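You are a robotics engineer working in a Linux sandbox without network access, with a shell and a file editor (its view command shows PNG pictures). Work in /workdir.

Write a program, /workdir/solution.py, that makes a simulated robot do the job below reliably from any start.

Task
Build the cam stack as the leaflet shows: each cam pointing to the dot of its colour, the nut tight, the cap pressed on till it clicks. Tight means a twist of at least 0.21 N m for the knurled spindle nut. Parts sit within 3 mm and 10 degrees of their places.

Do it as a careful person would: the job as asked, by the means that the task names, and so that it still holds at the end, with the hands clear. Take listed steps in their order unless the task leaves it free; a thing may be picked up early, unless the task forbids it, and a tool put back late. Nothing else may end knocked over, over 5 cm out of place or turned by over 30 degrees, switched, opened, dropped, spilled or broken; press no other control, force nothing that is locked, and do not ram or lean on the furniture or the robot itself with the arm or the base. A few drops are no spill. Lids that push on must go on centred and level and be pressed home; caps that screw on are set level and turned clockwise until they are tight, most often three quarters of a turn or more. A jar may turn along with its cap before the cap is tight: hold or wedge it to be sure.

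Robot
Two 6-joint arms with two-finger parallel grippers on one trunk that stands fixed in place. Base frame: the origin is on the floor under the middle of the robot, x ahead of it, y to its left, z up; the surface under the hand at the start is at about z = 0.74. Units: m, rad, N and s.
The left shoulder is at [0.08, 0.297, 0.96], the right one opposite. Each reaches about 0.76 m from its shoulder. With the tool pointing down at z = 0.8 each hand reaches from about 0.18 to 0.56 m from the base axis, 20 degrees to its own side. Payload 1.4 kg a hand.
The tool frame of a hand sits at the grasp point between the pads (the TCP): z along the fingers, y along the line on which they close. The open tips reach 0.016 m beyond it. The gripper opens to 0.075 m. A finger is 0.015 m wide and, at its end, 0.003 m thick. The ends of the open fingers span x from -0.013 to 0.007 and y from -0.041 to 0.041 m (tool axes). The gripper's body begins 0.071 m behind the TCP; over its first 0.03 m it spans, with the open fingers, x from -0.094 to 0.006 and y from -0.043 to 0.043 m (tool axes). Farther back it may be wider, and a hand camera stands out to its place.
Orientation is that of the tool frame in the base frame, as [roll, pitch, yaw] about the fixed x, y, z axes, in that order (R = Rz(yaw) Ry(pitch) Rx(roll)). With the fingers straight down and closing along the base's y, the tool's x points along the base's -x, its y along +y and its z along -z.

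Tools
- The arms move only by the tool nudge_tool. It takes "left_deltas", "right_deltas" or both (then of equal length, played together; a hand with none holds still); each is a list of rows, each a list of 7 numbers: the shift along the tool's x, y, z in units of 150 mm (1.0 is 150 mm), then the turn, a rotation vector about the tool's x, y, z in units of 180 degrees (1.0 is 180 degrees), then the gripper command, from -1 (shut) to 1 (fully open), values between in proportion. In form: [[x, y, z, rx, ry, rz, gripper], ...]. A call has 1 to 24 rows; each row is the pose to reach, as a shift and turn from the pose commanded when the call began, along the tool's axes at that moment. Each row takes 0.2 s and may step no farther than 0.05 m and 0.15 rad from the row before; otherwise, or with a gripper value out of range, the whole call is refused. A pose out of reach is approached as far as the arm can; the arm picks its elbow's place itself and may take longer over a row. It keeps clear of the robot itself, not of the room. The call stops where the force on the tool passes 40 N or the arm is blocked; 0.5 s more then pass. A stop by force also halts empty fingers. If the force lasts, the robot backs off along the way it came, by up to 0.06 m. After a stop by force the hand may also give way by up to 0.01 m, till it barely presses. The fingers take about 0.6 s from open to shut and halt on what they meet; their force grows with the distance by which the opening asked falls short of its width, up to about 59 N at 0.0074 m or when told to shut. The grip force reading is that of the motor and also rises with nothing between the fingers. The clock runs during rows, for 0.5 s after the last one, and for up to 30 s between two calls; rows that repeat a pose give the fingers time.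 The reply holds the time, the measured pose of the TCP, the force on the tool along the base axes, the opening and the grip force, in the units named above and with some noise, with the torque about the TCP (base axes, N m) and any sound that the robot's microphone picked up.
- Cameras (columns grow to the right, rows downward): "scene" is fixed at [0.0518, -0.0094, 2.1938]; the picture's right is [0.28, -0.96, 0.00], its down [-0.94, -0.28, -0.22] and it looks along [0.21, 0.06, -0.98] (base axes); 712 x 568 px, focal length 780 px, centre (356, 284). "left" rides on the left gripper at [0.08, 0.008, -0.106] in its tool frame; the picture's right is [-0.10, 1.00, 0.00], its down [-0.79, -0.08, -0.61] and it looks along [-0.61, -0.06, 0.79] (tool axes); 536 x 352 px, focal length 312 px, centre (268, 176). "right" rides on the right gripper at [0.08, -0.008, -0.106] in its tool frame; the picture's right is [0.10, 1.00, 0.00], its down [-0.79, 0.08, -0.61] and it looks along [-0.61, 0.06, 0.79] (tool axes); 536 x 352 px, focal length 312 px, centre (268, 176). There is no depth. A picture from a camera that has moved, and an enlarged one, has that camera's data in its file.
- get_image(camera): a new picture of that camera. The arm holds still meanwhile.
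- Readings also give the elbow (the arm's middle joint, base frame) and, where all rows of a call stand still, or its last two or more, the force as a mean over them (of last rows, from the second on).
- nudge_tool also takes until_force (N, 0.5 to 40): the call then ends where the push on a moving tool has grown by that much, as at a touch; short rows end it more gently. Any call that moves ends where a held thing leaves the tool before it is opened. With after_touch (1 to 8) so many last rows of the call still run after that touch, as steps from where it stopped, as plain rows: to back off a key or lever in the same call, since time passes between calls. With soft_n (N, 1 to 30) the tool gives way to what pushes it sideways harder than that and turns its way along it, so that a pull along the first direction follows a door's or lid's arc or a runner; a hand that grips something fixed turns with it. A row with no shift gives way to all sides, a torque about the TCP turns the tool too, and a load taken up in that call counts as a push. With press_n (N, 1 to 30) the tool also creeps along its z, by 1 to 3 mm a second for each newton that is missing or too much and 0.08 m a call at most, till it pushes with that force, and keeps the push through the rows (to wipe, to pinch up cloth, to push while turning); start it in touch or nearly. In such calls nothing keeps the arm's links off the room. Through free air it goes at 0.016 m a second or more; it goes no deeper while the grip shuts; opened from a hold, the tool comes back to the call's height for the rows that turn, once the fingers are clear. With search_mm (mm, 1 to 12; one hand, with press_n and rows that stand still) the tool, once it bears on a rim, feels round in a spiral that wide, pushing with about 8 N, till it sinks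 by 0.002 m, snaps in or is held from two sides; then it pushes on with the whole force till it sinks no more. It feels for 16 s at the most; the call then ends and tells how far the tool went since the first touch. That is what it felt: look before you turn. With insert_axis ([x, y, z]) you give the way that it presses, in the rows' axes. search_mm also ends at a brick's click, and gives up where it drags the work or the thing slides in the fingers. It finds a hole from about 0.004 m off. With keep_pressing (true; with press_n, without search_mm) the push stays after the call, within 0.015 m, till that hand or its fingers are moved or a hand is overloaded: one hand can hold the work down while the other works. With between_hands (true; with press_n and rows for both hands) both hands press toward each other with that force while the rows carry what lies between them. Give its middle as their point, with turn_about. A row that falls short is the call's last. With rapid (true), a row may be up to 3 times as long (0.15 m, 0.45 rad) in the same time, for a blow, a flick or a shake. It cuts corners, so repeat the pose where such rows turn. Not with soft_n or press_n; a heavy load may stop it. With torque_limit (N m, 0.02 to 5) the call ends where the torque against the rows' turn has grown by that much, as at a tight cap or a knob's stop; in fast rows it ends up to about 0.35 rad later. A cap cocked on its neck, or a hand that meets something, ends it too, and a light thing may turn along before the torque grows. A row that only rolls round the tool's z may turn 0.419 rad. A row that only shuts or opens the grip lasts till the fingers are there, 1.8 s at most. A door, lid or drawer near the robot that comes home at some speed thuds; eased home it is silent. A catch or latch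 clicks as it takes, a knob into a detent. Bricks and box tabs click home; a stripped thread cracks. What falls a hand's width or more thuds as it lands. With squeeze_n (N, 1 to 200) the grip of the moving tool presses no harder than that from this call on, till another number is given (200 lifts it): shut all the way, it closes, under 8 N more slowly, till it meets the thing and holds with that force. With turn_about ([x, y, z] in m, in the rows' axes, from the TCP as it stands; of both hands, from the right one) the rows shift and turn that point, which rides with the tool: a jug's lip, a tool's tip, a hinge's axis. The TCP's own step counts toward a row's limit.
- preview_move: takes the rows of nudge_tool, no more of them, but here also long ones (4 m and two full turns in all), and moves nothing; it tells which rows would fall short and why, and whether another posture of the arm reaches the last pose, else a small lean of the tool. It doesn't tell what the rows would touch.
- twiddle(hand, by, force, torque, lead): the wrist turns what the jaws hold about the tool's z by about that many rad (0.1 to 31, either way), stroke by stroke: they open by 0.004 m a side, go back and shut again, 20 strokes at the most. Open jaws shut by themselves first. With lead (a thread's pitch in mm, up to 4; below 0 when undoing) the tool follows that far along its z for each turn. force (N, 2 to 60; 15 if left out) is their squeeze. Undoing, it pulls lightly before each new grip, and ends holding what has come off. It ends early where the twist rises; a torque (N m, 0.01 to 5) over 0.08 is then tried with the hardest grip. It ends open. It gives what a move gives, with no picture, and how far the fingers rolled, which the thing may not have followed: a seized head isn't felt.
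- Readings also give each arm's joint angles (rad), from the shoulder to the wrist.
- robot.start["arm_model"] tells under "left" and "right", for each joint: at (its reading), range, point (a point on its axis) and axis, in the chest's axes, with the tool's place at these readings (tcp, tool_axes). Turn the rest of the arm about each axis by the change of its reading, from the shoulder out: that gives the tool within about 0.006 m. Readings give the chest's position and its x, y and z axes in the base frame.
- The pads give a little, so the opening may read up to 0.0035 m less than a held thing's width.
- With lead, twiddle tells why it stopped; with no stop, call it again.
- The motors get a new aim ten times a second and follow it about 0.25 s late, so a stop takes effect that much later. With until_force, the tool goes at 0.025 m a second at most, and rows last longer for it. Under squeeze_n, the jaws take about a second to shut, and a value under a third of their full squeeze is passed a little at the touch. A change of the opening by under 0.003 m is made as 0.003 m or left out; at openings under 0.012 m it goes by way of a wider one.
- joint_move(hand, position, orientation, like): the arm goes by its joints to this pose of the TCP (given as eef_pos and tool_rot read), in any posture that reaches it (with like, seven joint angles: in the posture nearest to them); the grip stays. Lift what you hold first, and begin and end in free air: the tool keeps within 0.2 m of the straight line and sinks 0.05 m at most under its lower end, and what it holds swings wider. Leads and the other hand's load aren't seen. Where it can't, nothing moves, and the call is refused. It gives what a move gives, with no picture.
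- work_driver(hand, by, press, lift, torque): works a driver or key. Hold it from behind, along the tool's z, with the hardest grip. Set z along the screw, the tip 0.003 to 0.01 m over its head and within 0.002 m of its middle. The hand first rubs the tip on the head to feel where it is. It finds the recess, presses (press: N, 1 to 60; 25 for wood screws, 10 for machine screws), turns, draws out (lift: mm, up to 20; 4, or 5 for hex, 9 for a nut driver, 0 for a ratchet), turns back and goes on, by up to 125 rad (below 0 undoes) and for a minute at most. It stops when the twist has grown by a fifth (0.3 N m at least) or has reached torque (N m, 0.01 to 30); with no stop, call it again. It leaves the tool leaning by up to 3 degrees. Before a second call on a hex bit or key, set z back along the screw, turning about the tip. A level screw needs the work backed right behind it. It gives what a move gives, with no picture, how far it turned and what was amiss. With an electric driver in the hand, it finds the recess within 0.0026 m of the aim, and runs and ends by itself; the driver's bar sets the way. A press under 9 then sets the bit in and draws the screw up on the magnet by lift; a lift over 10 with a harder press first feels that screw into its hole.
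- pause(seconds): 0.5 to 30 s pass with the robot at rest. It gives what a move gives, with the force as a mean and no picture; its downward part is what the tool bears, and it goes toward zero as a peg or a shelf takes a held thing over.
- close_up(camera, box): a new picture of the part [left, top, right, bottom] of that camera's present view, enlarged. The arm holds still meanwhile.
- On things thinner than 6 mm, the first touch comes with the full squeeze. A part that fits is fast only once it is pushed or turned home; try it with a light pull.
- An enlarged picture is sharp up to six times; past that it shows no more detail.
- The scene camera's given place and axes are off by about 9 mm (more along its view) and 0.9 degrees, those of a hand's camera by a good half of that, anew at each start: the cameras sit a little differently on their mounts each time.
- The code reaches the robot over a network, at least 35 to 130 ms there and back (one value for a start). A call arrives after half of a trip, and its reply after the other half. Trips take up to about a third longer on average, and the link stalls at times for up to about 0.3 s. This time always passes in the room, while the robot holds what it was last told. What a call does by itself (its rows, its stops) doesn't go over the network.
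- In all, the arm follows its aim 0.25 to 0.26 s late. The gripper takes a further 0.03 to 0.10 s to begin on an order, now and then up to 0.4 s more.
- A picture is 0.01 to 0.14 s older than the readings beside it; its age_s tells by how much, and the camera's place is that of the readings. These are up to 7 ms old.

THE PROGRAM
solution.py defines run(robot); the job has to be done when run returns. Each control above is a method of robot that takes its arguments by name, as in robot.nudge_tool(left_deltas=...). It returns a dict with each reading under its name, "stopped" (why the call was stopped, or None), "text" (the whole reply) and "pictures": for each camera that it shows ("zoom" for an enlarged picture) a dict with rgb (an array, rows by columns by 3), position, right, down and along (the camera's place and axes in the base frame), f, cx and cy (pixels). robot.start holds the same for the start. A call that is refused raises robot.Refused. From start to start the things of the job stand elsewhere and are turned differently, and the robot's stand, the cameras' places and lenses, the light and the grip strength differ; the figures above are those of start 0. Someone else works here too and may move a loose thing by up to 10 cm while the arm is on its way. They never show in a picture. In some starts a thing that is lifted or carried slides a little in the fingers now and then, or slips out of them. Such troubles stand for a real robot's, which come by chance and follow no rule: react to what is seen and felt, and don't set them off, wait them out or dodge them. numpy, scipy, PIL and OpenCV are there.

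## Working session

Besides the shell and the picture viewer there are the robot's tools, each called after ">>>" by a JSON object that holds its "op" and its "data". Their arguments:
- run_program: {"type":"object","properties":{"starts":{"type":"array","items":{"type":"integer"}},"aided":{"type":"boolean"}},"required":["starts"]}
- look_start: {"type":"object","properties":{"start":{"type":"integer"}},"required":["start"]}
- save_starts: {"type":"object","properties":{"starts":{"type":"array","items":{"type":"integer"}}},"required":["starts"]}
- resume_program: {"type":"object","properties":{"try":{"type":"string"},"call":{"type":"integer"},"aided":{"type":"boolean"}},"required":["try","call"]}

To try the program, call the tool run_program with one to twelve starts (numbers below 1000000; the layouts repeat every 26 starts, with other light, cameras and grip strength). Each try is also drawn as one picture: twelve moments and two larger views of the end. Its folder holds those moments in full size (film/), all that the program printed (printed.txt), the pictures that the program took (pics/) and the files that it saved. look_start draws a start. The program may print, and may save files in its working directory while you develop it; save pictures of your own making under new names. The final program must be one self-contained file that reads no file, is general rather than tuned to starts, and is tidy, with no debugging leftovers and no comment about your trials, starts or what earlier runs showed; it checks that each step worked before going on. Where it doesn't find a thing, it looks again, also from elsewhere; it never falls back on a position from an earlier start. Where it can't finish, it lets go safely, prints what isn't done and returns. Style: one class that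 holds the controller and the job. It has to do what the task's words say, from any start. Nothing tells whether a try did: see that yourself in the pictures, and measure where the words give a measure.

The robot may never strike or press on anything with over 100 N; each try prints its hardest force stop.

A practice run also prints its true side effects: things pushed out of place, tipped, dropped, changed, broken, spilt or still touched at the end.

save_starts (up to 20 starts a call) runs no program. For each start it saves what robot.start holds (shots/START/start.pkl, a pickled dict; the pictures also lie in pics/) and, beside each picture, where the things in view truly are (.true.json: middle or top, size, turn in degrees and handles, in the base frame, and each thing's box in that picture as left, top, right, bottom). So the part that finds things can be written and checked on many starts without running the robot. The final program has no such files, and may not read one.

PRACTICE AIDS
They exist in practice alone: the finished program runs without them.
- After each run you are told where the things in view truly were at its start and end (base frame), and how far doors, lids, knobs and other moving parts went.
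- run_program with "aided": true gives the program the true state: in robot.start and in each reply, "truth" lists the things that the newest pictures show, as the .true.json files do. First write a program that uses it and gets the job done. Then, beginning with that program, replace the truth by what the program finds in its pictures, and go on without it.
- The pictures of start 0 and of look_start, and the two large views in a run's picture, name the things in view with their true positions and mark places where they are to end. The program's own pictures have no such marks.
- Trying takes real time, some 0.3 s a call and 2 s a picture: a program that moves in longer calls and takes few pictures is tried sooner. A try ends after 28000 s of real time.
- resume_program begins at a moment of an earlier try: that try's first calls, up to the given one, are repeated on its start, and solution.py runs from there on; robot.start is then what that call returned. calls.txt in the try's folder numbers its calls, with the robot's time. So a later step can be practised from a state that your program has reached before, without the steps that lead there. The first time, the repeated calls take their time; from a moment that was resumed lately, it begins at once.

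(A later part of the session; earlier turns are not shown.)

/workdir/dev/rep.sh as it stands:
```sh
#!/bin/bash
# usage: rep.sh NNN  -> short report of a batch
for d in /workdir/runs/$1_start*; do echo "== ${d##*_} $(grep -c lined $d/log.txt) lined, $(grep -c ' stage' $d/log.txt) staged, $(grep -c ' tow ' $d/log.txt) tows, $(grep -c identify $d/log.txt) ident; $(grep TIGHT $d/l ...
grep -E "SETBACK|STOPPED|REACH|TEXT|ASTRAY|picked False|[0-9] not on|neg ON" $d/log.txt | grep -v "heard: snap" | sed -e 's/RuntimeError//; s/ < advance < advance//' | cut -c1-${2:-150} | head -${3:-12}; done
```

>>> {"op": "run_program", "data": {"starts": [0,18,11,1,2,3,4,5,8,9,10,12], "aided": true}}

```text
start 0: the program ran to its end; ended at 1284 s after 692 calls; force stops 0; side effects: none; picture: runs/040_start0/film.png
truly, at the start (base frame, m): spindle stand middle [0.532, 0.128, 0.826], turned -39.0 degrees; red cam middle [0.519, 0.431, 0.762], turned -90.0 degrees; brass spacer ring middle [0.368, -0.114, 0.762], turned 31.0 degrees; white cam middle [0.343, 0.338, 0.744], turned 44.0 degrees; brass spacer ring middle [0.426, -0.152, 0.762], turned 98.0 degrees; green cam middle [0.368, 0.223, 0.744], turned 9.0 degrees; brass spacer ring middle [0.334, -0.204, 0.762], turned 134.0 degrees; yellow cam middle [0.53, 0.257, 0.755], turned -175.0 degrees; brass spacer ring middle [0.467, -0.022, 0.744], turned -74.0 degrees; blue cam middle [0.487, 0.541, 0.755], turned -110.0 degrees; brass spacer ring middle [0.334, -0.314, 0.744], turned -176.0 degrees; orange cam middle [0.323, 0.446, 0.744], turned 97.0 degrees; bronze bearing sleeve middle [0.489, -0.248, 0.765], turned 55.0 degrees; knurled spindle nut middle [0.467, -0.206, 0.765], turned -92.0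 degrees; black spindle cap middle [0.39, -0.32, 0.751], turned 126.0 degrees; black parts board middle [0.428, -0.174, 0.749], turned -92.0 degrees
truly, at the end (base frame, m): spindle stand middle [0.365, 0.035, 0.826], turned -52.0 degrees; red cam middle [0.363, 0.029, 0.768], turned -111.0 degrees; green cam middle [0.361, 0.041, 0.804], turned 128.0 degrees; yellow cam middle [0.369, 0.03, 0.822], turned -52.0 degrees; blue cam middle [0.359, 0.035, 0.84], turned -174.0 degrees; orange cam middle [0.368, 0.041, 0.858], turned 64.0 degrees; bronze bearing sleeve middle [0.365, 0.035, 0.885], turned 39.0 degrees; knurled spindle nut middle [0.365, 0.035, 0.87], turned -80.0 degrees; black spindle cap middle [0.365, 0.035, 0.907], turned -99.0 degrees; black parts board middle [0.47, 0.392, 0.749], turned -85.0 degrees; black parts board middle [0.429, -0.174, 0.749], turned -91.0 degrees; duster middle [0.621, -0.434, 0.757], its own corners [[0.685, -0.503, 0.741], [0.721, -0.427, 0.749], [0.531, -0.388, 0.741], [0.56, -0.526, 0.741]], 27% lying open
The cam stack is built.
stacked 14 real 2638

start 18: the program ran to its end; ended at 1338 s after 758 calls; force stops 0; side effects: none; picture: runs/040_start18/film.png
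truly, at the start (base frame, m): spindle stand middle [0.547, -0.017, 0.826], turned 84.0 degrees; red cam middle [0.603, 0.319, 0.762], turned 73.0 degrees; brass spacer ring middle [0.484, -0.141, 0.762], turned -84.0 degrees; white cam middle [0.469, 0.183, 0.762], turned 53.0 degrees; brass spacer ring middle [0.481, -0.412, 0.752], turned -153.0 degrees; green cam middle [0.454, 0.433, 0.762], turned -173.0 degrees; brass spacer ring middle [0.557, -0.316, 0.762], turned -89.0 degrees; yellow cam middle [0.612, 0.229, 0.762], turned 22.0 degrees; brass spacer ring middle [0.54, -0.156, 0.762], turned -177.0 degrees; blue cam middle [0.601, 0.403, 0.762], turned 47.0 degrees; brass spacer ring middle [0.429, -0.285, 0.744], turned -152.0 degrees; orange cam middle [0.522, 0.274, 0.762], turned 37.0 degrees; bronze bearing sleeve middle [0.45, -0.231, 0.765], turned 144.0 degrees; knurled spindle nut middle [0.597, -0.281, 0.765], turned -81.0 degrees; black spindle cap middle [0.415, -0.369, 0.751], turned 112.0 degrees; black parts board middle [0.555, 0.31, 0.749], turned -87.0 degrees
truly, at the end (base frame, m): spindle stand middle [0.393, 0.016, 0.826], turned 80.0 degrees; white cam middle [0.388, 0.02, 0.786], turned 139.0 degrees; green cam middle [0.391, 0.009, 0.804], turned -101.0 degrees; yellow cam middle [0.394, 0.022, 0.822], turned 81.0 degrees; blue cam middle [0.397, 0.011, 0.84], turned -43.0 degrees; orange cam middle [0.386, 0.014, 0.858], turned -166.0 degrees; bronze bearing sleeve middle [0.393, 0.016, 0.885], turned 175.0 degrees; knurled spindle nut middle [0.393, 0.016, 0.87], turned -130.0 degrees; black spindle cap middle [0.393, 0.016, 0.907], turned -96.0 degrees; black parts board middle [0.555, 0.31, 0.749], turned -87.0 degrees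; black parts board middle [0.552, -0.257, 0.749], turned -81.0 degrees
Setback: the white slipped out.
The cam stack is built.
stacked 14 real 2835

start 11: the program ran to its end; ended at 3537 s after 2212 calls; force stops 0; side effects: cams cap is still touched; picture: runs/040_start11/film.png
truly, at the start (base frame, m): spindle stand middle [0.599, -0.031, 0.826], turned -20.0 degrees; red cam middle [0.619, 0.414, 0.762], turned -166.0 degrees; brass spacer ring middle [0.506, -0.185, 0.762], turned -94.0 degrees; white cam middle [0.423, 0.147, 0.744], turned 83.0 degrees; brass spacer ring middle [0.409, -0.386, 0.752], turned -100.0 degrees; green cam middle [0.572, 0.304, 0.762], turned -162.0 degrees; brass spacer ring middle [0.513, -0.421, 0.752], turned 175.0 degrees; yellow cam middle [0.645, 0.294, 0.762], turned -64.0 degrees; brass spacer ring middle [0.67, -0.166, 0.744], turned 92.0 degrees; blue cam middle [0.617, 0.482, 0.755], turned 0.0 degrees; brass spacer ring middle [0.471, -0.242, 0.762], turned 139.0 degrees; orange cam middle [0.487, 0.243, 0.744], turned -68.0 degrees; bronze bearing sleeve middle [0.449, -0.433, 0.747], turned -2.0 degrees; knurled spindle nut middle [0.572, -0.32, 0.765], turned -98.0 degrees; black spindle cap middle [0.465, -0.302, 0.769], turned 151.0 degrees; black parts board middle [0.537, -0.283, 0.749], turned -98.0 degrees
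truly, at the end (base frame, m): spindle stand middle [0.411, 0.005, 0.826], turned -40.0 degrees; red cam middle [0.409, -0.001, 0.768], turned -99.0 degrees; white cam middle [0.417, 0.008, 0.786], turned 20.0 degrees; green cam middle [0.406, 0.01, 0.804], turned 140.0 degrees; yellow cam middle [0.415, 0.001, 0.822], turned -42.0 degrees; blue cam middle [0.404, 0.003, 0.84], turned -164.0 degrees; orange cam middle [0.412, 0.012, 0.858], turned 74.0 degrees; bronze bearing sleeve middle [0.411, 0.005, 0.885], turned 54.0 degrees; knurled spindle nut middle [0.411, 0.005, 0.87], turned -102.0 degrees; black spindle cap middle [0.408, 0.001, 0.93], turned 165.0 degrees; black parts board middle [0.537, -0.283, 0.749], turned -98.0 degrees; black parts board middle [0.603, 0.333, 0.749], turned -77.0 degrees
Setback: the blue could not be picked up.
Setback: the sleeve or the spindle is not where it should be.
Setback: the cap could not be picked up.
Setback: the cap could not be picked up.
Setback: the cap could not be picked up.
stacked 13 real 5842

start 1: the program ran to its end; ended at 1357 s after 784 calls; force stops 0; side effects: none; picture: runs/040_start1/film.png
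truly, at the start (base frame, m): spindle stand middle [0.573, 0.028, 0.826], turned 112.0 degrees; red cam middle [0.549, 0.348, 0.762], turned -11.0 degrees; brass spacer ring middle [0.481, -0.15, 0.744], turned 80.0 degrees; white cam middle [0.443, 0.113, 0.744], turned 157.0 degrees; brass spacer ring middle [0.433, -0.432, 0.752], turned -8.0 degrees; green cam middle [0.37, 0.173, 0.744], turned -139.0 degrees; brass spacer ring middle [0.569, -0.276, 0.762], turned 157.0 degrees; yellow cam middle [0.542, 0.17, 0.762], turned -13.0 degrees; brass spacer ring middle [0.547, -0.151, 0.744], turned -113.0 degrees; blue cam middle [0.404, 0.398, 0.754], turned 163.0 degrees; brass spacer ring middle [0.416, -0.307, 0.752], turned 90.0 degrees; orange cam middle [0.421, 0.322, 0.762], turned 1.0 degrees; bronze bearing sleeve middle [0.373, -0.42, 0.747], turned 160.0 degrees; knurled spindle nut middle [0.565, -0.329, 0.765], turned -93.0 degrees; black spindle cap middle [0.522, -0.499, 0.751], turned -51.0 degrees; black parts board middle [0.527, -0.296, 0.749], turned -93.0 degrees
truly, at the end (base frame, m): spindle stand middle [0.366, 0.0, 0.826], turned 102.0 degrees; red cam middle [0.371, 0.005, 0.768], turned 42.0 degrees; brass spacer ring middle [0.366, 0.0, 0.777], turned 36.0 degrees; white cam middle [0.36, 0.002, 0.786], turned 162.0 degrees; brass spacer ring middle [0.366, 0.0, 0.849], turned 125.0 degrees; green cam middle [0.367, -0.006, 0.804], turned -78.0 degrees; brass spacer ring middle [0.366, 0.001, 0.831], turned 114.0 degrees; yellow cam middle [0.365, 0.007, 0.822], turned 100.0 degrees; brass spacer ring middle [0.366, 0.0, 0.795], turned -176.0 degrees; blue cam middle [0.372, -0.002, 0.84], turned -21.0 degrees; brass spacer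 ring middle [0.366, 0.0, 0.813], turned 141.0 degrees; orange cam middle [0.361, -0.004, 0.858], turned -143.0 degrees; bronze bearing sleeve middle [0.366, 0.0, 0.885], turned 155.0 degrees; knurled spindle nut middle [0.366, 0.0, 0.87], turned -81.0 degrees; black spindle cap middle [0.366, 0.0, 0.907], turned 58.0 degrees; black parts board middle [0.527, -0.296, 0.749], turned -93.0 degrees
Setback: the cap does not go onto the spindle.
The cam stack is built.
stacked 14 real 2831

start 2: the program ran to its end; ended at 2890 s after 1938 calls; force stops 0; side effects: cams spacer on the floor; picture: runs/040_start2/film.png
truly, at the start (base frame, m): spindle stand middle [0.522, -0.062, 0.826], turned 38.0 degrees; red cam middle [0.557, 0.272, 0.762], turned 67.0 degrees; brass spacer ring middle [0.484, -0.288, 0.762], turned -171.0 degrees; white cam middle [0.408, 0.18, 0.762], turned -167.0 degrees; green cam middle [0.394, 0.368, 0.752], turned -113.0 degrees; brass spacer ring middle [0.326, -0.293, 0.744], turned 130.0 degrees; yellow cam middle [0.557, 0.182, 0.762], turned 16.0 degrees; brass spacer ring middle [0.485, -0.192, 0.744], turned 10.0 degrees; blue cam middle [0.518, 0.417, 0.754], turned -54.0 degrees; brass spacer ring middle [0.41, -0.294, 0.762], turned 114.0 degrees; orange cam middle [0.485, 0.231, 0.762], turned 113.0 degrees; bronze bearing sleeve middle [0.492, -0.48, 0.747], turned 55.0 degrees; knurled spindle nut middle [0.475, -0.366, 0.765], turned -95.0 degrees; black spindle cap middle [0.416, -0.349, 0.769], turned 81.0 degrees; black parts board middle [0.508, 0.268, 0.749], turned -92.0 degrees; black parts board middle [0.438, -0.331, 0.749], turned -95.0 degrees
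truly, at the end (base frame, m): spindle stand middle [0.356, 0.002, 0.826], turned 35.0 degrees; red cam middle [0.362, 0.0, 0.768], turned -25.0 degrees; white cam middle [0.355, 0.009, 0.786], turned 97.0 degrees; green cam middle [0.351, -0.002, 0.804], turned -145.0 degrees; yellow cam middle [0.361, 0.006, 0.822], turned 35.0 degrees; blue cam middle [0.356, -0.004, 0.84], turned -85.0 degrees; orange cam middle [0.485, 0.231, 0.762], turned 113.0 degrees; knurled spindle nut middle [0.475, -0.366, 0.765], turned -95.0 degrees; black parts board middle [0.508, 0.268, 0.749], turned -92.0 degrees; black parts board middle [0.438, -0.331, 0.749], turned -95.0 degrees
Setback: the right arm was stopped on its way.
Setback: the ring is not on the spindle.
Setback: the ring could not be picked up.
Setback: the ring could not be picked up.
Setback: the ring could not be picked up.
stacked 9 real 4318

start 3: the program ran to its end; ended at 1165 s after 635 calls; force stops 0; side effects: none; picture: runs/040_start3/film.png
truly, at the start (base frame, m): spindle stand middle [0.47, 0.017, 0.826], turned 66.0 degrees; red cam middle [0.513, 0.27, 0.762], turned 61.0 degrees; brass spacer ring middle [0.382, -0.261, 0.762], turned -90.0 degrees; white cam middle [0.434, 0.171, 0.762], turned -10.0 degrees; brass spacer ring middle [0.462, -0.275, 0.762], turned 90.0 degrees; green cam middle [0.332, 0.241, 0.744], turned -50.0 degrees; brass spacer ring middle [0.371, -0.484, 0.744], turned 62.0 degrees; yellow cam middle [0.503, 0.18, 0.762], turned 10.0 degrees; brass spacer ring middle [0.533, -0.108, 0.744], turned 149.0 degrees; blue cam middle [0.477, 0.419, 0.754], turned -68.0 degrees; brass spacer ring middle [0.335, -0.412, 0.744], turned 86.0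 degrees; orange cam middle [0.356, 0.353, 0.744], turned 47.0 degrees; bronze bearing sleeve middle [0.475, -0.403, 0.765], turned -154.0 degrees; knurled spindle nut middle [0.507, -0.346, 0.765], turned -93.0 degrees; black spindle cap middle [0.446, -0.346, 0.769], turned 137.0 degrees; black parts board middle [0.464, 0.271, 0.749], turned -99.0 degrees
truly, at the end (base frame, m): spindle stand middle [0.37, -0.007, 0.826], turned 51.0 degrees; red cam middle [0.376, -0.008, 0.768], turned -9.0 degrees; white cam middle [0.367, -0.001, 0.786], turned 111.0 degrees; green cam middle [0.365, -0.012, 0.804], turned -129.0 degrees; yellow cam middle [0.374, -0.002, 0.822], turned 50.0 degrees; blue cam middle [0.371, -0.013, 0.84], turned -73.0 degrees; orange cam middle [0.363, -0.005, 0.858], turned 164.0 degrees; bronze bearing sleeve middle [0.37, -0.007, 0.885], turned -20.0 degrees; knurled spindle nut middle [0.37, -0.007, 0.87], turned -157.0 degrees; black spindle cap middle [0.37, -0.007, 0.907], turned 178.0 degrees; black parts board middle [0.464, 0.271, 0.749], turned -99.0 degrees; black parts board middle [0.469, -0.313, 0.749], turned -93.0 degrees
The cam stack is built.
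stacked 14 real 2576

start 4: the program ran to its end; ended at 897 s after 254 calls; force stops 0; side effects: none; picture: runs/040_start4/film.png
truly, at the start (base frame, m): spindle stand middle [0.469, -0.002, 0.826], turned -152.0 degrees; red cam middle [0.458, 0.256, 0.762], turned 70.0 degrees; brass spacer ring middle [0.344, -0.222, 0.762], turned -86.0 degrees; white cam middle [0.333, 0.098, 0.744], turned -15.0 degrees; brass spacer ring middle [0.368, -0.472, 0.744], turned -3.0 degrees; green cam middle [0.274, 0.23, 0.744], turned 52.0 degrees; yellow cam middle [0.462, 0.166, 0.762], turned 19.0 degrees; brass spacer ring middle [0.559, -0.211, 0.744], turned 135.0 degrees; blue cam middle [0.461, 0.34, 0.762], turned 44.0 degrees; brass spacer ring middle [0.454, -0.442, 0.762], turned -42.0 degrees; orange cam middle [0.287, 0.324, 0.753], turned 8.0 degrees; bronze bearing sleeve middle [0.323, -0.358, 0.765], turned 20.0 degrees; knurled spindle nut middle [0.428, -0.347, 0.765], turned -90.0 degrees; black spindle cap middle [0.424, -0.498, 0.751], turned -59.0 degrees; black parts board middle [0.389, -0.316, 0.749], turned -90.0 degrees; black parts board middle [0.41, 0.25, 0.749], turned -90.0 degrees
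truly, at the end (base frame, m): spindle stand middle [0.363, -0.017, 0.826], turned -156.0 degrees; red cam middle [0.358, -0.013, 0.768], turned 143.0 degrees; brass spacer ring middle [0.363, -0.017, 0.777], turned -95.0 degrees; white cam middle [0.333, 0.098, 0.744], turned -15.0 degrees; brass spacer ring middle [0.368, -0.472, 0.744], turned -3.0 degrees; green cam middle [0.274, 0.23, 0.744], turned 52.0 degrees; brass spacer ring middle [0.296, -0.42, 0.762], turned -149.0 degrees; yellow cam middle [0.462, 0.166, 0.762], turned 19.0 degrees; brass spacer ring middle [0.559, -0.211, 0.744], turned 135.0 degrees; blue cam middle [0.461, 0.34, 0.762], turned 44.0 degrees; brass spacer ring middle [0.454, -0.442, 0.762], turned -42.0 degrees; orange cam middle [0.287, 0.324, 0.753], turned 8.0 degrees; bronze bearing sleeve middle [0.323, -0.358, 0.765], turned 20.0 degrees; knurled spindle nut middle [0.428, -0.347, 0.765], turned -90.0 degrees; black spindle cap middle [0.424, -0.498, 0.751], turned -59.0 degrees; black parts board middle [0.41, 0.25, 0.749], turned -90.0 degrees
Setback: the white could not be picked up.
Setback: the white could not be picked up.
Setback: the white could not be picked up.
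Setback: the white could not be picked up.
Setback: the white could not be picked up.
stacked 2 real 1732

start 5: the program ran to its end; ended at 1205 s after 649 calls; force stops 0; side effects: none; picture: runs/040_start5/film.png
truly, at the start (base frame, m): spindle stand middle [0.437, 0.07, 0.826], turned -87.0 degrees; red cam middle [0.506, 0.337, 0.762], turned 65.0 degrees; brass spacer ring middle [0.441, -0.167, 0.762], turned -45.0 degrees; white cam middle [0.384, 0.19, 0.754], turned 81.0 degrees; brass spacer ring middle [0.366, -0.343, 0.762], turned -118.0 degrees; green cam middle [0.418, 0.472, 0.76], turned -142.0 degrees; brass spacer ring middle [0.338, -0.175, 0.744], turned 148.0 degrees; yellow cam middle [0.498, 0.207, 0.762], turned 177.0 degrees; brass spacer ring middle [0.589, -0.093, 0.744], turned 90.0 degrees; blue cam middle [0.515, 0.421, 0.762], turned 40.0 degrees; brass spacer ring middle [0.433, -0.264, 0.762], turned -101.0 degrees; orange cam middle [0.37, 0.336, 0.762], turned 145.0 degrees; bronze bearing sleeve middle [0.328, -0.257, 0.747], turned -87.0 degrees; knurled spindle nut middle [0.495, -0.247, 0.765], turned -90.0 degrees; black spindle cap middle [0.478, -0.408, 0.751], turned 24.0 degrees; black parts board middle [0.455, -0.216, 0.749], turned -90.0 degrees
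truly, at the end (base frame, m): spindle stand middle [0.377, 0.014, 0.826], turned -95.0 degrees; red cam middle [0.371, 0.011, 0.768], turned -155.0 degrees; brass spacer ring middle [0.377, 0.014, 0.777], turned -19.0 degrees; white cam middle [0.382, 0.01, 0.786], turned -35.0 degrees; green cam middle [0.377, 0.021, 0.804], turned 84.0 degrees; brass spacer ring middle [0.377, 0.014, 0.795], turned -175.0 degrees; yellow cam middle [0.376, 0.008, 0.822], turned -96.0 degrees; blue cam middle [0.371, 0.018, 0.84], turned 142.0 degrees; orange cam middle [0.383, 0.016, 0.858], turned 19.0 degrees; bronze bearing sleeve middle [0.377, 0.014, 0.885], turned -104.0 degrees; knurled spindle nut middle [0.377, 0.014, 0.87], turned -89.0 degrees; black spindle cap middle [0.377, 0.014, 0.907], turned 85.0 degrees; black parts board middle [0.456, 0.334, 0.749], turned -94.0 degrees; black parts board middle [0.456, -0.217, 0.749], turned -89.0 degrees; duster middle [0.621, -0.484, 0.757], its own corners [[0.685, -0.554, 0.741], [0.721, -0.477, 0.749], [0.53, -0.439, 0.741], [0.559, -0.576, 0.741]], 27% lying open
The cam stack is built.
stacked 14 real 2700

start 8: the program ran to its end; ended at 1185 s after 660 calls; force stops 0; side effects: none; picture: runs/040_start8/film.png
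truly, at the start (base frame, m): spindle stand middle [0.588, -0.06, 0.826], turned 49.0 degrees; red cam middle [0.554, 0.28, 0.762], turned 72.0 degrees; brass spacer ring middle [0.468, -0.198, 0.744], turned 155.0 degrees; white cam middle [0.392, 0.385, 0.754], turned -112.0 degrees; brass spacer ring middle [0.371, -0.31, 0.744], turned -68.0 degrees; green cam middle [0.391, 0.224, 0.754], turned -153.0 degrees; brass spacer ring middle [0.471, -0.507, 0.744], turned 69.0 degrees; yellow cam middle [0.561, 0.19, 0.762], turned 21.0 degrees; brass spacer ring middle [0.564, -0.197, 0.752], turned -1.0 degrees; blue cam middle [0.523, 0.417, 0.752], turned 27.0 degrees; brass spacer ring middle [0.409, -0.387, 0.744], turned 105.0 degrees; orange cam middle [0.485, 0.141, 0.762], turned 20.0 degrees; bronze bearing sleeve middle [0.518, -0.43, 0.765], turned 100.0 degrees; knurled spindle nut middle [0.564, -0.374, 0.765], turned -90.0 degrees; black spindle cap middle [0.458, -0.45, 0.769], turned 27.0 degrees; black parts board middle [0.506, 0.271, 0.749], turned -88.0 degrees
truly, at the end (base frame, m): spindle stand middle [0.375, -0.005, 0.826], turned 21.0 degrees; red cam middle [0.38, -0.009, 0.768], turned -40.0 degrees; white cam middle [0.377, 0.001, 0.786], turned 81.0 degrees; green cam middle [0.369, -0.007, 0.804], turned -159.0 degrees; yellow cam middle [0.382, -0.003, 0.822], turned 20.0 degrees; blue cam middle [0.374, -0.011, 0.84], turned -102.0 degrees; orange cam middle [0.371, 0.0, 0.858], turned 136.0 degrees; bronze bearing sleeve middle [0.376, -0.005, 0.885], turned 71.0 degrees; knurled spindle nut middle [0.375, -0.005, 0.87], turned -81.0 degrees; black spindle cap middle [0.375, -0.005, 0.907], turned 67.0 degrees; black parts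 board middle [0.524, -0.343, 0.749], turned -90.0 degrees; black parts board middle [0.506, 0.271, 0.749], turned -88.0 degrees
Setback: the blue or the spindle is not where it should be.
Setback: the blue or the spindle is not where it should be.
The cam stack is built.
stacked 14 real 2553

start 9: the program ran to its end; ended at 1624 s after 920 calls; force stops 0; side effects: none; picture: runs/040_start9/film.png
truly, at the start (base frame, m): spindle stand middle [0.431, -0.058, 0.826], turned -92.0 degrees; red cam middle [0.46, 0.212, 0.762], turned -52.0 degrees; brass spacer ring middle [0.385, -0.258, 0.762], turned -170.0 degrees; white cam middle [0.283, 0.05, 0.744], turned -79.0 degrees; brass spacer ring middle [0.321, -0.359, 0.762], turned -50.0 degrees; green cam middle [0.27, 0.299, 0.744], turned 166.0 degrees; brass spacer ring middle [0.241, -0.345, 0.752], turned 107.0 degrees; yellow cam middle [0.462, 0.116, 0.762], turned 19.0 degrees; brass spacer ring middle [0.557, -0.267, 0.744], turned -100.0 degrees; blue cam middle [0.461, 0.32, 0.762], turned 140.0 degrees; orange cam middle [0.346, 0.171, 0.762], turned 143.0 degrees; bronze bearing sleeve middle [0.275, -0.416, 0.765], turned 114.0 degrees; knurled spindle nut middle [0.396, -0.355, 0.765], turned -85.0 degrees; black spindle cap middle [0.362, -0.433, 0.769], turned 14.0 degrees; black parts board middle [0.354, -0.328, 0.749], turned -85.0 degrees; black parts board middle [0.41, 0.2, 0.749], turned -90.0 degrees
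truly, at the end (base frame, m): spindle stand middle [0.372, -0.012, 0.826], turned -107.0 degrees; red cam middle [0.366, -0.014, 0.768], turned -167.0 degrees; brass spacer ring middle [0.372, -0.012, 0.777], turned -104.0 degrees; white cam middle [0.377, -0.017, 0.786], turned -44.0 degrees; brass spacer ring middle [0.372, -0.012, 0.813], turned -73.0 degrees; green cam middle [0.374, -0.006, 0.804], turned 71.0 degrees; brass spacer ring middle [0.373, -0.012, 0.831], turned -89.0 degrees; yellow cam middle [0.371, -0.018, 0.822], turned -106.0 degrees; brass spacer ring middle [0.372, -0.012, 0.795], turned -24.0 degrees; blue cam middle [0.368, -0.007, 0.84], turned 131.0 degrees; brass spacer ring middle [0.372, -0.012, 0.849], turned 72.0 degrees; orange cam middle [0.379, -0.011, 0.858], turned 10.0 degrees; bronze bearing sleeve middle [0.372, -0.012, 0.885], turned -124.0 degrees; knurled spindle nut middle [0.372, -0.012, 0.87], turned -60.0 degrees; black spindle cap middle [0.372, -0.012, 0.907], turned 74.0 degrees; black parts board middle [0.354, -0.328, 0.749], turned -85.0 degrees
The cam stack is built.
stacked 14 real 3346

start 10: the program ran to its end; ended at 1232 s after 566 calls; force stops 0; side effects: none; picture: runs/040_start10/film.png
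truly, at the start (base frame, m): spindle stand middle [0.548, -0.084, 0.826], turned -68.0 degrees; red cam middle [0.558, 0.256, 0.762], turned 70.0 degrees; brass spacer ring middle [0.508, -0.268, 0.762], turned -1.0 degrees; white cam middle [0.413, 0.112, 0.755], turned -170.0 degrees; brass spacer ring middle [0.495, -0.482, 0.752], turned -171.0 degrees; green cam middle [0.485, 0.202, 0.762], turned -149.0 degrees; brass spacer ring middle [0.493, -0.406, 0.762], turned 84.0 degrees; yellow cam middle [0.562, 0.166, 0.762], turned 19.0 degrees; brass spacer ring middle [0.581, -0.267, 0.762], turned 170.0 degrees; blue cam middle [0.561, 0.34, 0.762], turned 44.0 degrees; brass spacer ring middle [0.423, -0.336, 0.762], turned -3.0 degrees; orange cam middle [0.387, 0.276, 0.744], turned -94.0 degrees; bronze bearing sleeve middle [0.369, -0.347, 0.747], turned 9.0 degrees; knurled spindle nut middle [0.544, -0.372, 0.765], turned -93.0 degrees; black spindle cap middle [0.426, -0.425, 0.769], turned 59.0 degrees; black parts board middle [0.51, 0.25, 0.749], turned -90.0 degrees
truly, at the end (base frame, m): spindle stand middle [0.37, -0.018, 0.826], turned -72.0 degrees; red cam middle [0.366, -0.023, 0.768], turned -131.0 degrees; white cam middle [0.376, -0.02, 0.786], turned -12.0 degrees; brass spacer ring middle [0.37, -0.018, 0.849], turned -147.0 degrees; green cam middle [0.368, -0.012, 0.804], turned 108.0 degrees; yellow cam middle [0.372, -0.025, 0.822], turned -72.0 degrees; blue cam middle [0.364, -0.017, 0.84], turned 169.0 degrees; orange cam middle [0.387, 0.276, 0.744], turned -94.0 degrees; bronze bearing sleeve middle [0.369, -0.347, 0.747], turned 9.0 degrees; knurled spindle nut middle [0.544, -0.372, 0.765], turned -93.0 degrees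; black spindle cap middle [0.426, -0.425, 0.769], turned 59.0 degrees; black parts board middle [0.511, 0.248, 0.749], turned -89.0 degrees; black parts board middle [0.505, -0.339, 0.749], turned -93.0 degrees
Setback: the white could not be picked up.
Setback: the white could not be picked up.
Setback: the white could not be picked up.
Setback: the white could not be picked up.
Setback: the orange could not be picked up.
stacked 10 real 2017

start 12: the program ran to its end; ended at 1208 s after 654 calls; force stops 0; side effects: none; picture: runs/040_start12/film.png
truly, at the start (base frame, m): spindle stand middle [0.503, -0.018, 0.826], turned 15.0 degrees; red cam middle [0.558, 0.306, 0.762], turned 69.0 degrees; brass spacer ring middle [0.494, -0.186, 0.762], turned -44.0 degrees; white cam middle [0.373, 0.18, 0.744], turned -19.0 degrees; brass spacer ring middle [0.436, -0.456, 0.744], turned 111.0 degrees; green cam middle [0.482, 0.275, 0.762], turned 59.0 degrees; brass spacer ring middle [0.424, -0.395, 0.762], turned -150.0 degrees; yellow cam middle [0.562, 0.216, 0.762], turned 19.0 degrees; brass spacer ring middle [0.569, -0.161, 0.762], turned 25.0 degrees; blue cam middle [0.556, 0.438, 0.758], turned 121.0 degrees; brass spacer ring middle [0.488, -0.431, 0.744], turned -133.0 degrees; orange cam middle [0.378, 0.353, 0.744], turned -63.0 degrees; bronze bearing sleeve middle [0.531, -0.453, 0.747], turned -31.0 degrees; knurled spindle nut middle [0.536, -0.283, 0.765], turned -83.0 degrees; black spindle cap middle [0.482, -0.321, 0.769], turned 7.0 degrees; black parts board middle [0.51, 0.3, 0.749], turned -90.0 degrees
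truly, at the end (base frame, m): spindle stand middle [0.386, -0.002, 0.826], turned 2.0 degrees; red cam middle [0.389, -0.008, 0.768], turned -57.0 degrees; white cam middle [0.388, 0.003, 0.786], turned 62.0 degrees; green cam middle [0.379, -0.003, 0.804], turned -178.0 degrees; yellow cam middle [0.392, -0.002, 0.822], turned 1.0 degrees; blue cam middle [0.382, -0.008, 0.84], turned -121.0 degrees; orange cam middle [0.383, 0.003, 0.858], turned 117.0 degrees; bronze bearing sleeve middle [0.386, -0.003, 0.885], turned -92.0 degrees; knurled spindle nut middle [0.386, -0.002, 0.87], turned -155.0 degrees; black spindle cap middle [0.386, -0.002, 0.907], turned 16.0 degrees; black parts board middle [0.493, -0.257, 0.749], turned -83.0 degrees; black parts board middle [0.51, 0.3, 0.749], turned -90.0 degrees
Setback: the stand has been moved.
The cam stack is built.
stacked 14 real 2541
```

```bash
cd /workdir/dev; ./rep.sh 040
```

```text
== start0 30 lined, 3 staged, 1 tows, 19 ident; TIGHTENED 0.34 idle 0.10 left lean 3 
 661  picked False width 41.7 
== start1 37 lined, 2 staged, 1 tows, 29 ident; TIGHTENED 0.32 idle 0.11 right lean 3 
 138  picked False width 47.4 
 151   ASTRAY 6 [-0.1  4.4  5.3 -7.9 -1.6 -0.5] ['time: 261.3', "left joints allow a turn about the tool's z of: [1.571, -2.443]"]
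 151  picked False width 48.1 
 153   ASTRAY 4 [ 0.1  3.1  4.  -7.  -1.7 -1.4] ['time: 266.2', "left joints allow a turn about the tool's z of: [1.571, -2.443]"]
 679  picked False width 42.0 
 736 SETBACK ('the cap does not go onto the spindle') slip_over < place < place < deliver
== start10 20 lined, 2 staged, 1 tows, 73 ident; 
 152 SETBACK ('the white could not be picked up') fetch
 183 SETBACK ('the white could not be picked up') fetch
 214 SETBACK ('the white could not be picked up') fetch
 236 SETBACK ('the white could not be picked up') fetch
 544 SETBACK ('the orange could not be picked up') fetch
 566 SETBACK ('the orange could not be picked up') fetch
== start11 32 lined, 3 staged, 1 tows, 34 ident; TIGHTENED 0.34 idle 0.11 left lean 6 
 375  picked False width 20.9 
 498 SETBACK ('the blue could not be picked up') fetch
 622  picked False width 48.4 
 838 SETBACK ('the sleeve or the spindle is not where it should be') line_up < line_up < slip_over < place < place < deliver
1295 SETBACK ('the cap could not be picked up') fetch
1739 SETBACK ('the cap could not be picked up') fetch
2139 SETBACK ('the cap could not be picked up') fetch
2212 SETBACK ('the cap does not go onto the spindle') slip_over < place < place < deliver
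== start12 27 lined, 0 staged, 1 tows, 19 ident; TIGHTENED 0.35 idle 0.11 right lean 3 
 230  picked False width 35.9 
 235  picked False width 35.9 
 240  picked False width 35.9 
 454 SETBACK ('the stand has been moved') straddle < screw_nut < check_step
== start18 28 lined, 4 staged, 1 tows, 23 ident; TIGHTENED 0.35 idle 0.10 left lean 6 
  STOPPED 140 stopped in row 6 (left hand): the held thing left the tool; the commanded pose is now the measured one
 140 SETBACK ('the white slipped out') measure_held < deliver
== start2 20 lined, 0 staged, 1 tows, 20 ident; 
  STOPPED 310 stopped in row 15 (right hand): the held thing left the tool; the commanded pose is now the measured one
  TEXT 310 heard: thud
 310 SETBACK ('the right arm was stopped on its way') travel < place < place < deliver
  TEXT 311 heard: thud
 322 not on spindle ring 0.16 [-0.0 0.3 0.5|0.2 -0.1 0.0]
 323 not on spindle ring 0.20 [-0.0 0.2 5.5|-0.0 -0.1 0.0]
 326 not on spindle ring 0.14 [0.0 -0.0 -0.3|0.2 0.1 -0.0]
 327 not on spindle ring 0.17 [-0.2 -0.0 -1.1|0.2 -0.1 0.0]
 330 not on spindle ring 0.17 [0.1 0.0 0.2|-0.0 0.2 -0.0]
 331 not on spindle ring 0.22 [0.0 0.1 4.5|0.0 -0.1 -0.0]
 335 SETBACK ('the ring is not on the spindle') check_step
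 850 SETBACK ('the ring could not be picked up') fetch
== start3 25 lined, 2 staged, 1 tows, 16 ident; TIGHTENED 0.35 idle 0.12 left lean 3 
== start4 4 lined, 0 staged, 1 tows, 56 ident; 
 144 SETBACK ('the white could not be picked up') fetch
 166 SETBACK ('the white could not be picked up') fetch
 188 SETBACK ('the white could not be picked up') fetch
 210 SETBACK ('the white could not be picked up') fetch
 232 SETBACK ('the white could not be picked up') fetch
 254 SETBACK ('the white could not be picked up') fetch
== start5 26 lined, 2 staged, 1 tows, 18 ident; TIGHTENED 0.33 idle 0.10 left lean 3 
== start8 28 lined, 1 staged, 1 tows, 21 ident; TIGHTENED 0.31 idle 0.11 right lean 3 
 351 SETBACK ('the blue or the spindle is not where it should be') line_up < line_up < slip_over < place < place < deliver
 363 SETBACK ('the blue or the spindle is not where it should be') line_up < line_up < slip_over < place < place < deliver
== start9 25 lined, 1 staged, 1 tows, 21 ident; TIGHTENED 0.31 idle 0.09 right lean 3 
 585  picked False width 20.5 
  REACH 841 right hand out of reach, approached as far as the arm can: row 1 (row 1: the arm can't take that pose from this posture; short by 0.0 m an
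```

```bash
cd /workdir/dev; ls; wc -l head.py consts.py init.py m1.py v1.py shapes.py v2.py v3.py g.py job.py end.py dbg.py s2.py 2>/dev/null; cat build.sh; cat rep.sh; cat mk.sh
```

```text
a4.py
base0.py
build.sh
c1.py
c2.py
c3.py
c4.py
c5.py
colours.pkl
consts.py
dbg.py
e1.py
e2.py
e3.py
e4.py
e5.py
ed.py
end.py
f1.py
f2.py
f3.py
f4.py
fingers.pkl
g.py
head.py
init.py
job.py
k1.py
k2.py
k3.py
k4.py
k5.py
k6.py
k7.py
kin0.py
lib.py
m1.py
mk.sh
mont.py
o1.py
o10.py
o11.py
o12.py
o13.py
o2.py
o3.py
o4.py
o5.py
o6.py
o7.py
o8.py
o9.py
off.py
p1.py
p2.py
p3.py
p4.py
p5.py
partobs.pkl
rep.sh
s1.py
s2.py
s3.py
s4.py
shapes.py
shapes_dev.py
standfits.pkl
standfits2.pkl
t0.py
t1.py
top.py
v1.py
v2.py
v3.py
vis.py
    90 head.py
    87 consts.py
    22 init.py
   197 m1.py
   180 v1.py
    60 shapes.py
   121 v2.py
   354 v3.py
   359 g.py
   497 job.py
     4 end.py
   140 dbg.py
     6 s2.py
  2117 total
#!/bin/bash
# usage: build.sh [tail]  -> ../solution.py
cd /workdir/dev
{ cat head.py consts.py init.py m1.py; echo; cat v1.py | sed -n '1,/# -* pictures/p' | head -n -1; cat shapes.py; echo; sed -n '/# -* pictures/,$p' v1.py; echo; cat v2.py; echo; cat v3.py g.py; [ -f job.py ] && cat job.py; } > lib.py
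if [ -n "$1" ]; then cat lib.py dbg.py $1 > ../solution.py; else cat lib.py end.py > ../solution.py; fi
python3 -c "compile(open('/workdir/solution.py').read(),'s','exec')"
#!/bin/bash
# usage: rep.sh NNN  -> short report of a batch
for d in /workdir/runs/$1_start*; do echo "== ${d##*_} $(grep -c lined $d/log.txt) lined, $(grep -c ' stage' $d/log.txt) staged, $(grep -c ' tow ' $d/log.txt) tows, $(grep -c identify $d/log.txt) ident; $(grep TIGHT $d/log.txt | cut -c6- | tr '\n' ' ')"
grep -E "SETBACK|STOPPED|REACH|TEXT|ASTRAY|picked False|[0-9] not on|neg ON" $d/log.txt | grep -v "heard: snap" | sed -e 's/RuntimeError//; s/ < advance < advance//' | cut -c1-${2:-150} | head -${3:-12}; done
#!/bin/bash
# usage: mk.sh checkpoint-file 'python body'
cd /workdir/dev
cat > s3.py <<EOT
def run(robot):
    t0 = time.time()
    J = Dbg.restore(robot, '$(readlink -f $1)')
    try:
        $2
    except Exception:
        print(traceback.format_exc()[-700:])
    print('stacked', len(J.stacked), 'real %.0f' % (time.time() - t0))
EOT
./build.sh s3.py
```

```bash
cd /workdir/dev; cat head.py consts.py init.py
```

```text
import itertools
from types import SimpleNamespace as Record

import cv2
import numpy as np
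from scipy.optimize import linear_sum_assignment
from scipy.spatial.transform import Rotation

MM = 0.001
DEG = np.pi / 180
UP = np.array([0.0, 0.0, 1.0])
DOWN = np.diag([-1.0, 1.0, -1.0])


def unit(v):
    return v / np.maximum(np.linalg.norm(v, axis=-1, keepdims=True), 1e-12)


def wrap(angle):
    return (angle + np.pi) % (2 * np.pi) - np.pi


def spin(vector):
    return cv2.Rodrigues(np.asarray(vector, float))[0]


def spin_of(matrix):
    return Rotation.from_matrix(matrix).as_rotvec()


def rot_x(a):
    return np.array([[1, 0, 0], [0, np.cos(a), -np.sin(a)], [0, np.sin(a), np.cos(a)]])


def rot_y(a):
    return np.array([[np.cos(a), 0, np.sin(a)], [0, 1, 0], [-np.sin(a), 0, np.cos(a)]])


def rot_z(a):
    return np.array([[np.cos(a), -np.sin(a), 0], [np.sin(a), np.cos(a), 0], [0, 0, 1]])


def frame(position=(0, 0, 0), rotation=np.eye(3)):
    pose = np.eye(4)
    pose[:3, :3], pose[:3, 3] = rotation, position
    return pose


def inverse(pose):
    return frame(-pose[:3, :3].T @ pose[:3, 3], pose[:3, :3].T)


def apply(pose, points):
    return np.asarray(points) @ pose[:3, :3].T + pose[:3, 3]


def moved(pose, step):
    """The pose shifted by step[:3] and turned about its own origin by step[3:], both in outer axes."""
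    return frame(pose[:3, 3] + step[:3], spin(step[3:]) @ pose[:3, :3])


def gap(target, pose):
    """The step that moved() needs to bring pose to target."""
    return np.r_[target[:3, 3] - pose[:3, 3], spin_of(target[:3, :3] @ pose[:3, :3].T)]


def angle_between(a, b):
    return np.arccos(np.clip(unit(a) @ unit(b), -1, 1))


def turn_onto(a, b):
    """The least rotation that turns direction a onto direction b."""
    axis = np.cross(a, b)
    if np.linalg.norm(axis) < 1e-9:
        axis = np.cross(a, [0.6, 0.48, 0.64])
    return spin(unit(axis) * angle_between(a, b))


def aimed(azimuth, tilt, roll=0.0):
    """The tool pointing down, its fingers tilted out toward the azimuth and then rolled to the side."""
    return rot_z(azimuth) @ rot_y(-tilt) @ rot_x(roll) @ DOWN


def raised(pose, height):
    return frame(pose[:3, 3] + height * UP, pose[:3, :3])


def heading(vector):
    return np.arctan2(vector[1], vector[0])


# The arm: links in m, and how far friction holds each joint behind its aim, in rad.
SHOULDER = np.array([0.06, 0.3, 0.96])
TURRET = np.array([0.02, 0.0, 0.0])
UPPER_ARM = np.array([0.0, 0.0, 0.264])
FOREARM = np.array([0.245, 0.0, 0.06])
WRIST = np.array([0.0, 0.0, -0.074])
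HAND = np.array([0.044, 0.0, 0.1663])
STRAIGHT_ELBOW = 0.42
DEAD_BAND = np.array([8, 21, 15, 14, 9.5, 12]) * 1e-3
LEAST_STEP = np.array([3, 5, 5, 5, 3, 4]) * 1e-3
SCATTER = np.array([2, 3, 3, 2.5, 2, 2]) * 1e-3
STIFFNESS = np.array([80, 80, 80, 10, 10, 10])
PLAY = 0.003

# The robot's own body, with a margin: its trunk, its shoulders and its mast, as (pose, half sizes).
BODY = [(frame(), (0.182, 0.49, 0.88)), (frame([0.06, 0.3, 0]), (0.08, 1.01)), (frame([0.06, -0.3, 0]), (0.08, 1.01)),
        (frame([-0.05, 0, 0]), (0.06, 3))]

# Travel: how far each joint moves the hand, ways to raise it, its resting place, and where it looks (reach, bearing).
LEVERS = np.array([0.45, 0.45, 0.35, 0.25, 0.18, 0.1])
LIFTS = np.array([[0, -back, fold, pitch, 0, 0] for back, fold, pitch in (
    (0, 0, 0), (0.2, 0, 0), (0.45, 0, 0), (0.25, 0, 0.25), (0.5, 0, 0.3), (0.6, 0.3, 0.1), (1.0, 0.4, 0.1), (0.1, -0.25, 0.2))])
REST = np.array([0.24, 0.44, 0.99])
SCAN = ((0.22, 25), (0.34, 20), (0.45, 15), (0.56, 10), (0.58, -20), (0.47, -25), (0.36, -32), (0.25, -35))

# The gripper, in tool axes: a finger's outline as the hand camera sees it, its cross-sections in mm
# (z, back edge, thickness), and the middle of its tip.
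OPEN = 0.075
FINGER = np.array([[7.2, 18.5, -39], [7.2, 13.1, -26], [7.2, 7.6, -13], [7.2, 5.3, -1], [7, 2.7, 14.3], [5.7, 2.1, 16.3],
                   [5.7, 0.3, 16.3], [-4.3, 0.3, 16.3], [-13.3, 0.3, 7], [-19.5, 0.3, -1], [-26.1, 0.3, -13],
                   [-33.9, 0.3, -26]]) * MM
FIN = ((15, -5.6, 2.5), (12, -8.5, 3), (9, -11.4, 3.6), (5.5, -14.8, 4.2), (1.5, -18.6, 5), (-3.5, -23.2, 5.8),
       (-9, -28, 7), (-16, -34, 9), (-25, -42, 12.5), (-36, -58, 17), (-48, -92, 21))
PAD = np.array([0.001, 0.0, 0.0108])
TIP = np.array([0.0007, 0.0, 0.0163])

# The kit: heights on the stand above its foot, its dots counter-clockwise, and the leaflet's order.
TABLE = 0.74
BOARD = np.array([0.13, 0.1, 0.009])
STAND_RADIUS = 0.0535
DECK, STEP, HEX_TOP, THREAD_TOP, PIN_TOP = 0.0197, 0.0246, 0.1215, 0.132, 0.172
CAP_DEPTH = 0.016
DOTS = ('yellow', 'white', 'orange', 'green', 'blue', 'red')
DOT_PLACES = np.array([[0.0426 * np.cos(k * 60 * DEG), 0.0426 * np.sin(k * 60 * DEG), DECK] for k in range(6)])
ORDER = ('red', 'ring', 'white', 'ring', 'green', 'ring', 'yellow', 'ring', 'blue', 'ring', 'orange', 'nut', 'sleeve', 'cap')

# Where each kind of part can come to rest short of its place.
LEDGES = dict(cam=HEX_TOP, ring=HEX_TOP, nut=THREAD_TOP, sleeve=PIN_TOP - 0.001, cap=PIN_TOP - 0.002)

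# The nut: its thread, half a stroke of the hand, the twist aimed at, and the push that keeps the stand from turning.
PITCH = 0.0015
SWING = 65 * DEG
TWIST = 0.31
HOLD_DOWN = 12

HUES = dict(red=-22 * DEG, orange=2 * DEG, yellow=26 * DEG, green=102 * DEG, blue=180 * DEG)
TABLE_TINT = np.array([0.03, 0.17])

# The map of the table, and how far a first guess of a part's pose is trusted.
CELL = 0.004
GRID = np.dstack(np.mgrid[0.1:0.9:CELL, -0.72:0.72:CELL])
ROUGH_PRIOR = np.diag([0.008 ** -2] * 3 + [0.3 ** -2] * 3)
WAYS = np.array([np.cos(np.arange(12) * 15 * DEG), np.sin(np.arange(12) * 15 * DEG)])
FIT_NOISE = np.array([0.0004] * 3 + [0.003] * 3)

# Grasps: places on the pads for the middle of a part, the play of the open fingers, the length of the last straight
# move to a part and to the pin, and what it costs to set a part down and pick it up again.
SEATS = np.array([[x, 0, z] for x in np.arange(-5, 6, 2) for z in np.arange(7, 15.1, 0.5)]) * MM
GAPE = 0.012
APPROACH = 0.055
HOVER = 0.014
REGRASP = 4.0

# How far the towed stand falls short of the hand's aim.
TOW_LAG = 0.01

# Offsets at which to try again where a part catches on the spindle.
RETRIES = np.array([[x * MM, y * MM, 0, 0, 0, turn * DEG] for x, y, turn in (
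    (0, 0, 0), (0, 0, 0), (1.2, 0, 2), (-1.2, 0, -2), (0, 1.2, -2), (0, -1.2, 2), (0, 0, 0))])

# When to give up: after so many setbacks in all, or so many moves on one step of the leaflet.
SETBACKS = 30
MOVES = 40

Trouble = RuntimeError



class CamStacker:
    """Builds the cam stack.

    The joint readings are off by a few degrees, so each look at the stand or the table also refines an estimate
    of those errors; parts are measured against the fingers, and the fingers against the stand.
    """

    def __init__(self, robot):
        self.robot = robot
        self.kinds = self.make_kinds()
        self.assembly = self.stand_shape()
        self.stacked = []
        self.idle = [0.09] * 2
        self.parts, self.boards, self.bare = [], [], None
        # For each arm six joint offsets, six of play and six of the camera's mount; then the stand's x, y and yaw.
        self.errors = np.zeros(39)
        self.doubt = np.diag(np.square(([0.035] * 6 + [PLAY] * 6 + [0.005] * 3 + [0.007] * 3) * 2 + [1, 1, 3]))
        self.arms = [self.make_arm('left', 1, 0), self.make_arm('right', -1, 18)]
        self.hand, self.reply, self.sounds = self.arms[0], robot.start, ''
        self.berth, self.lost, self.unchecked, self.clicked = np.zeros(2), None, False, False
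```

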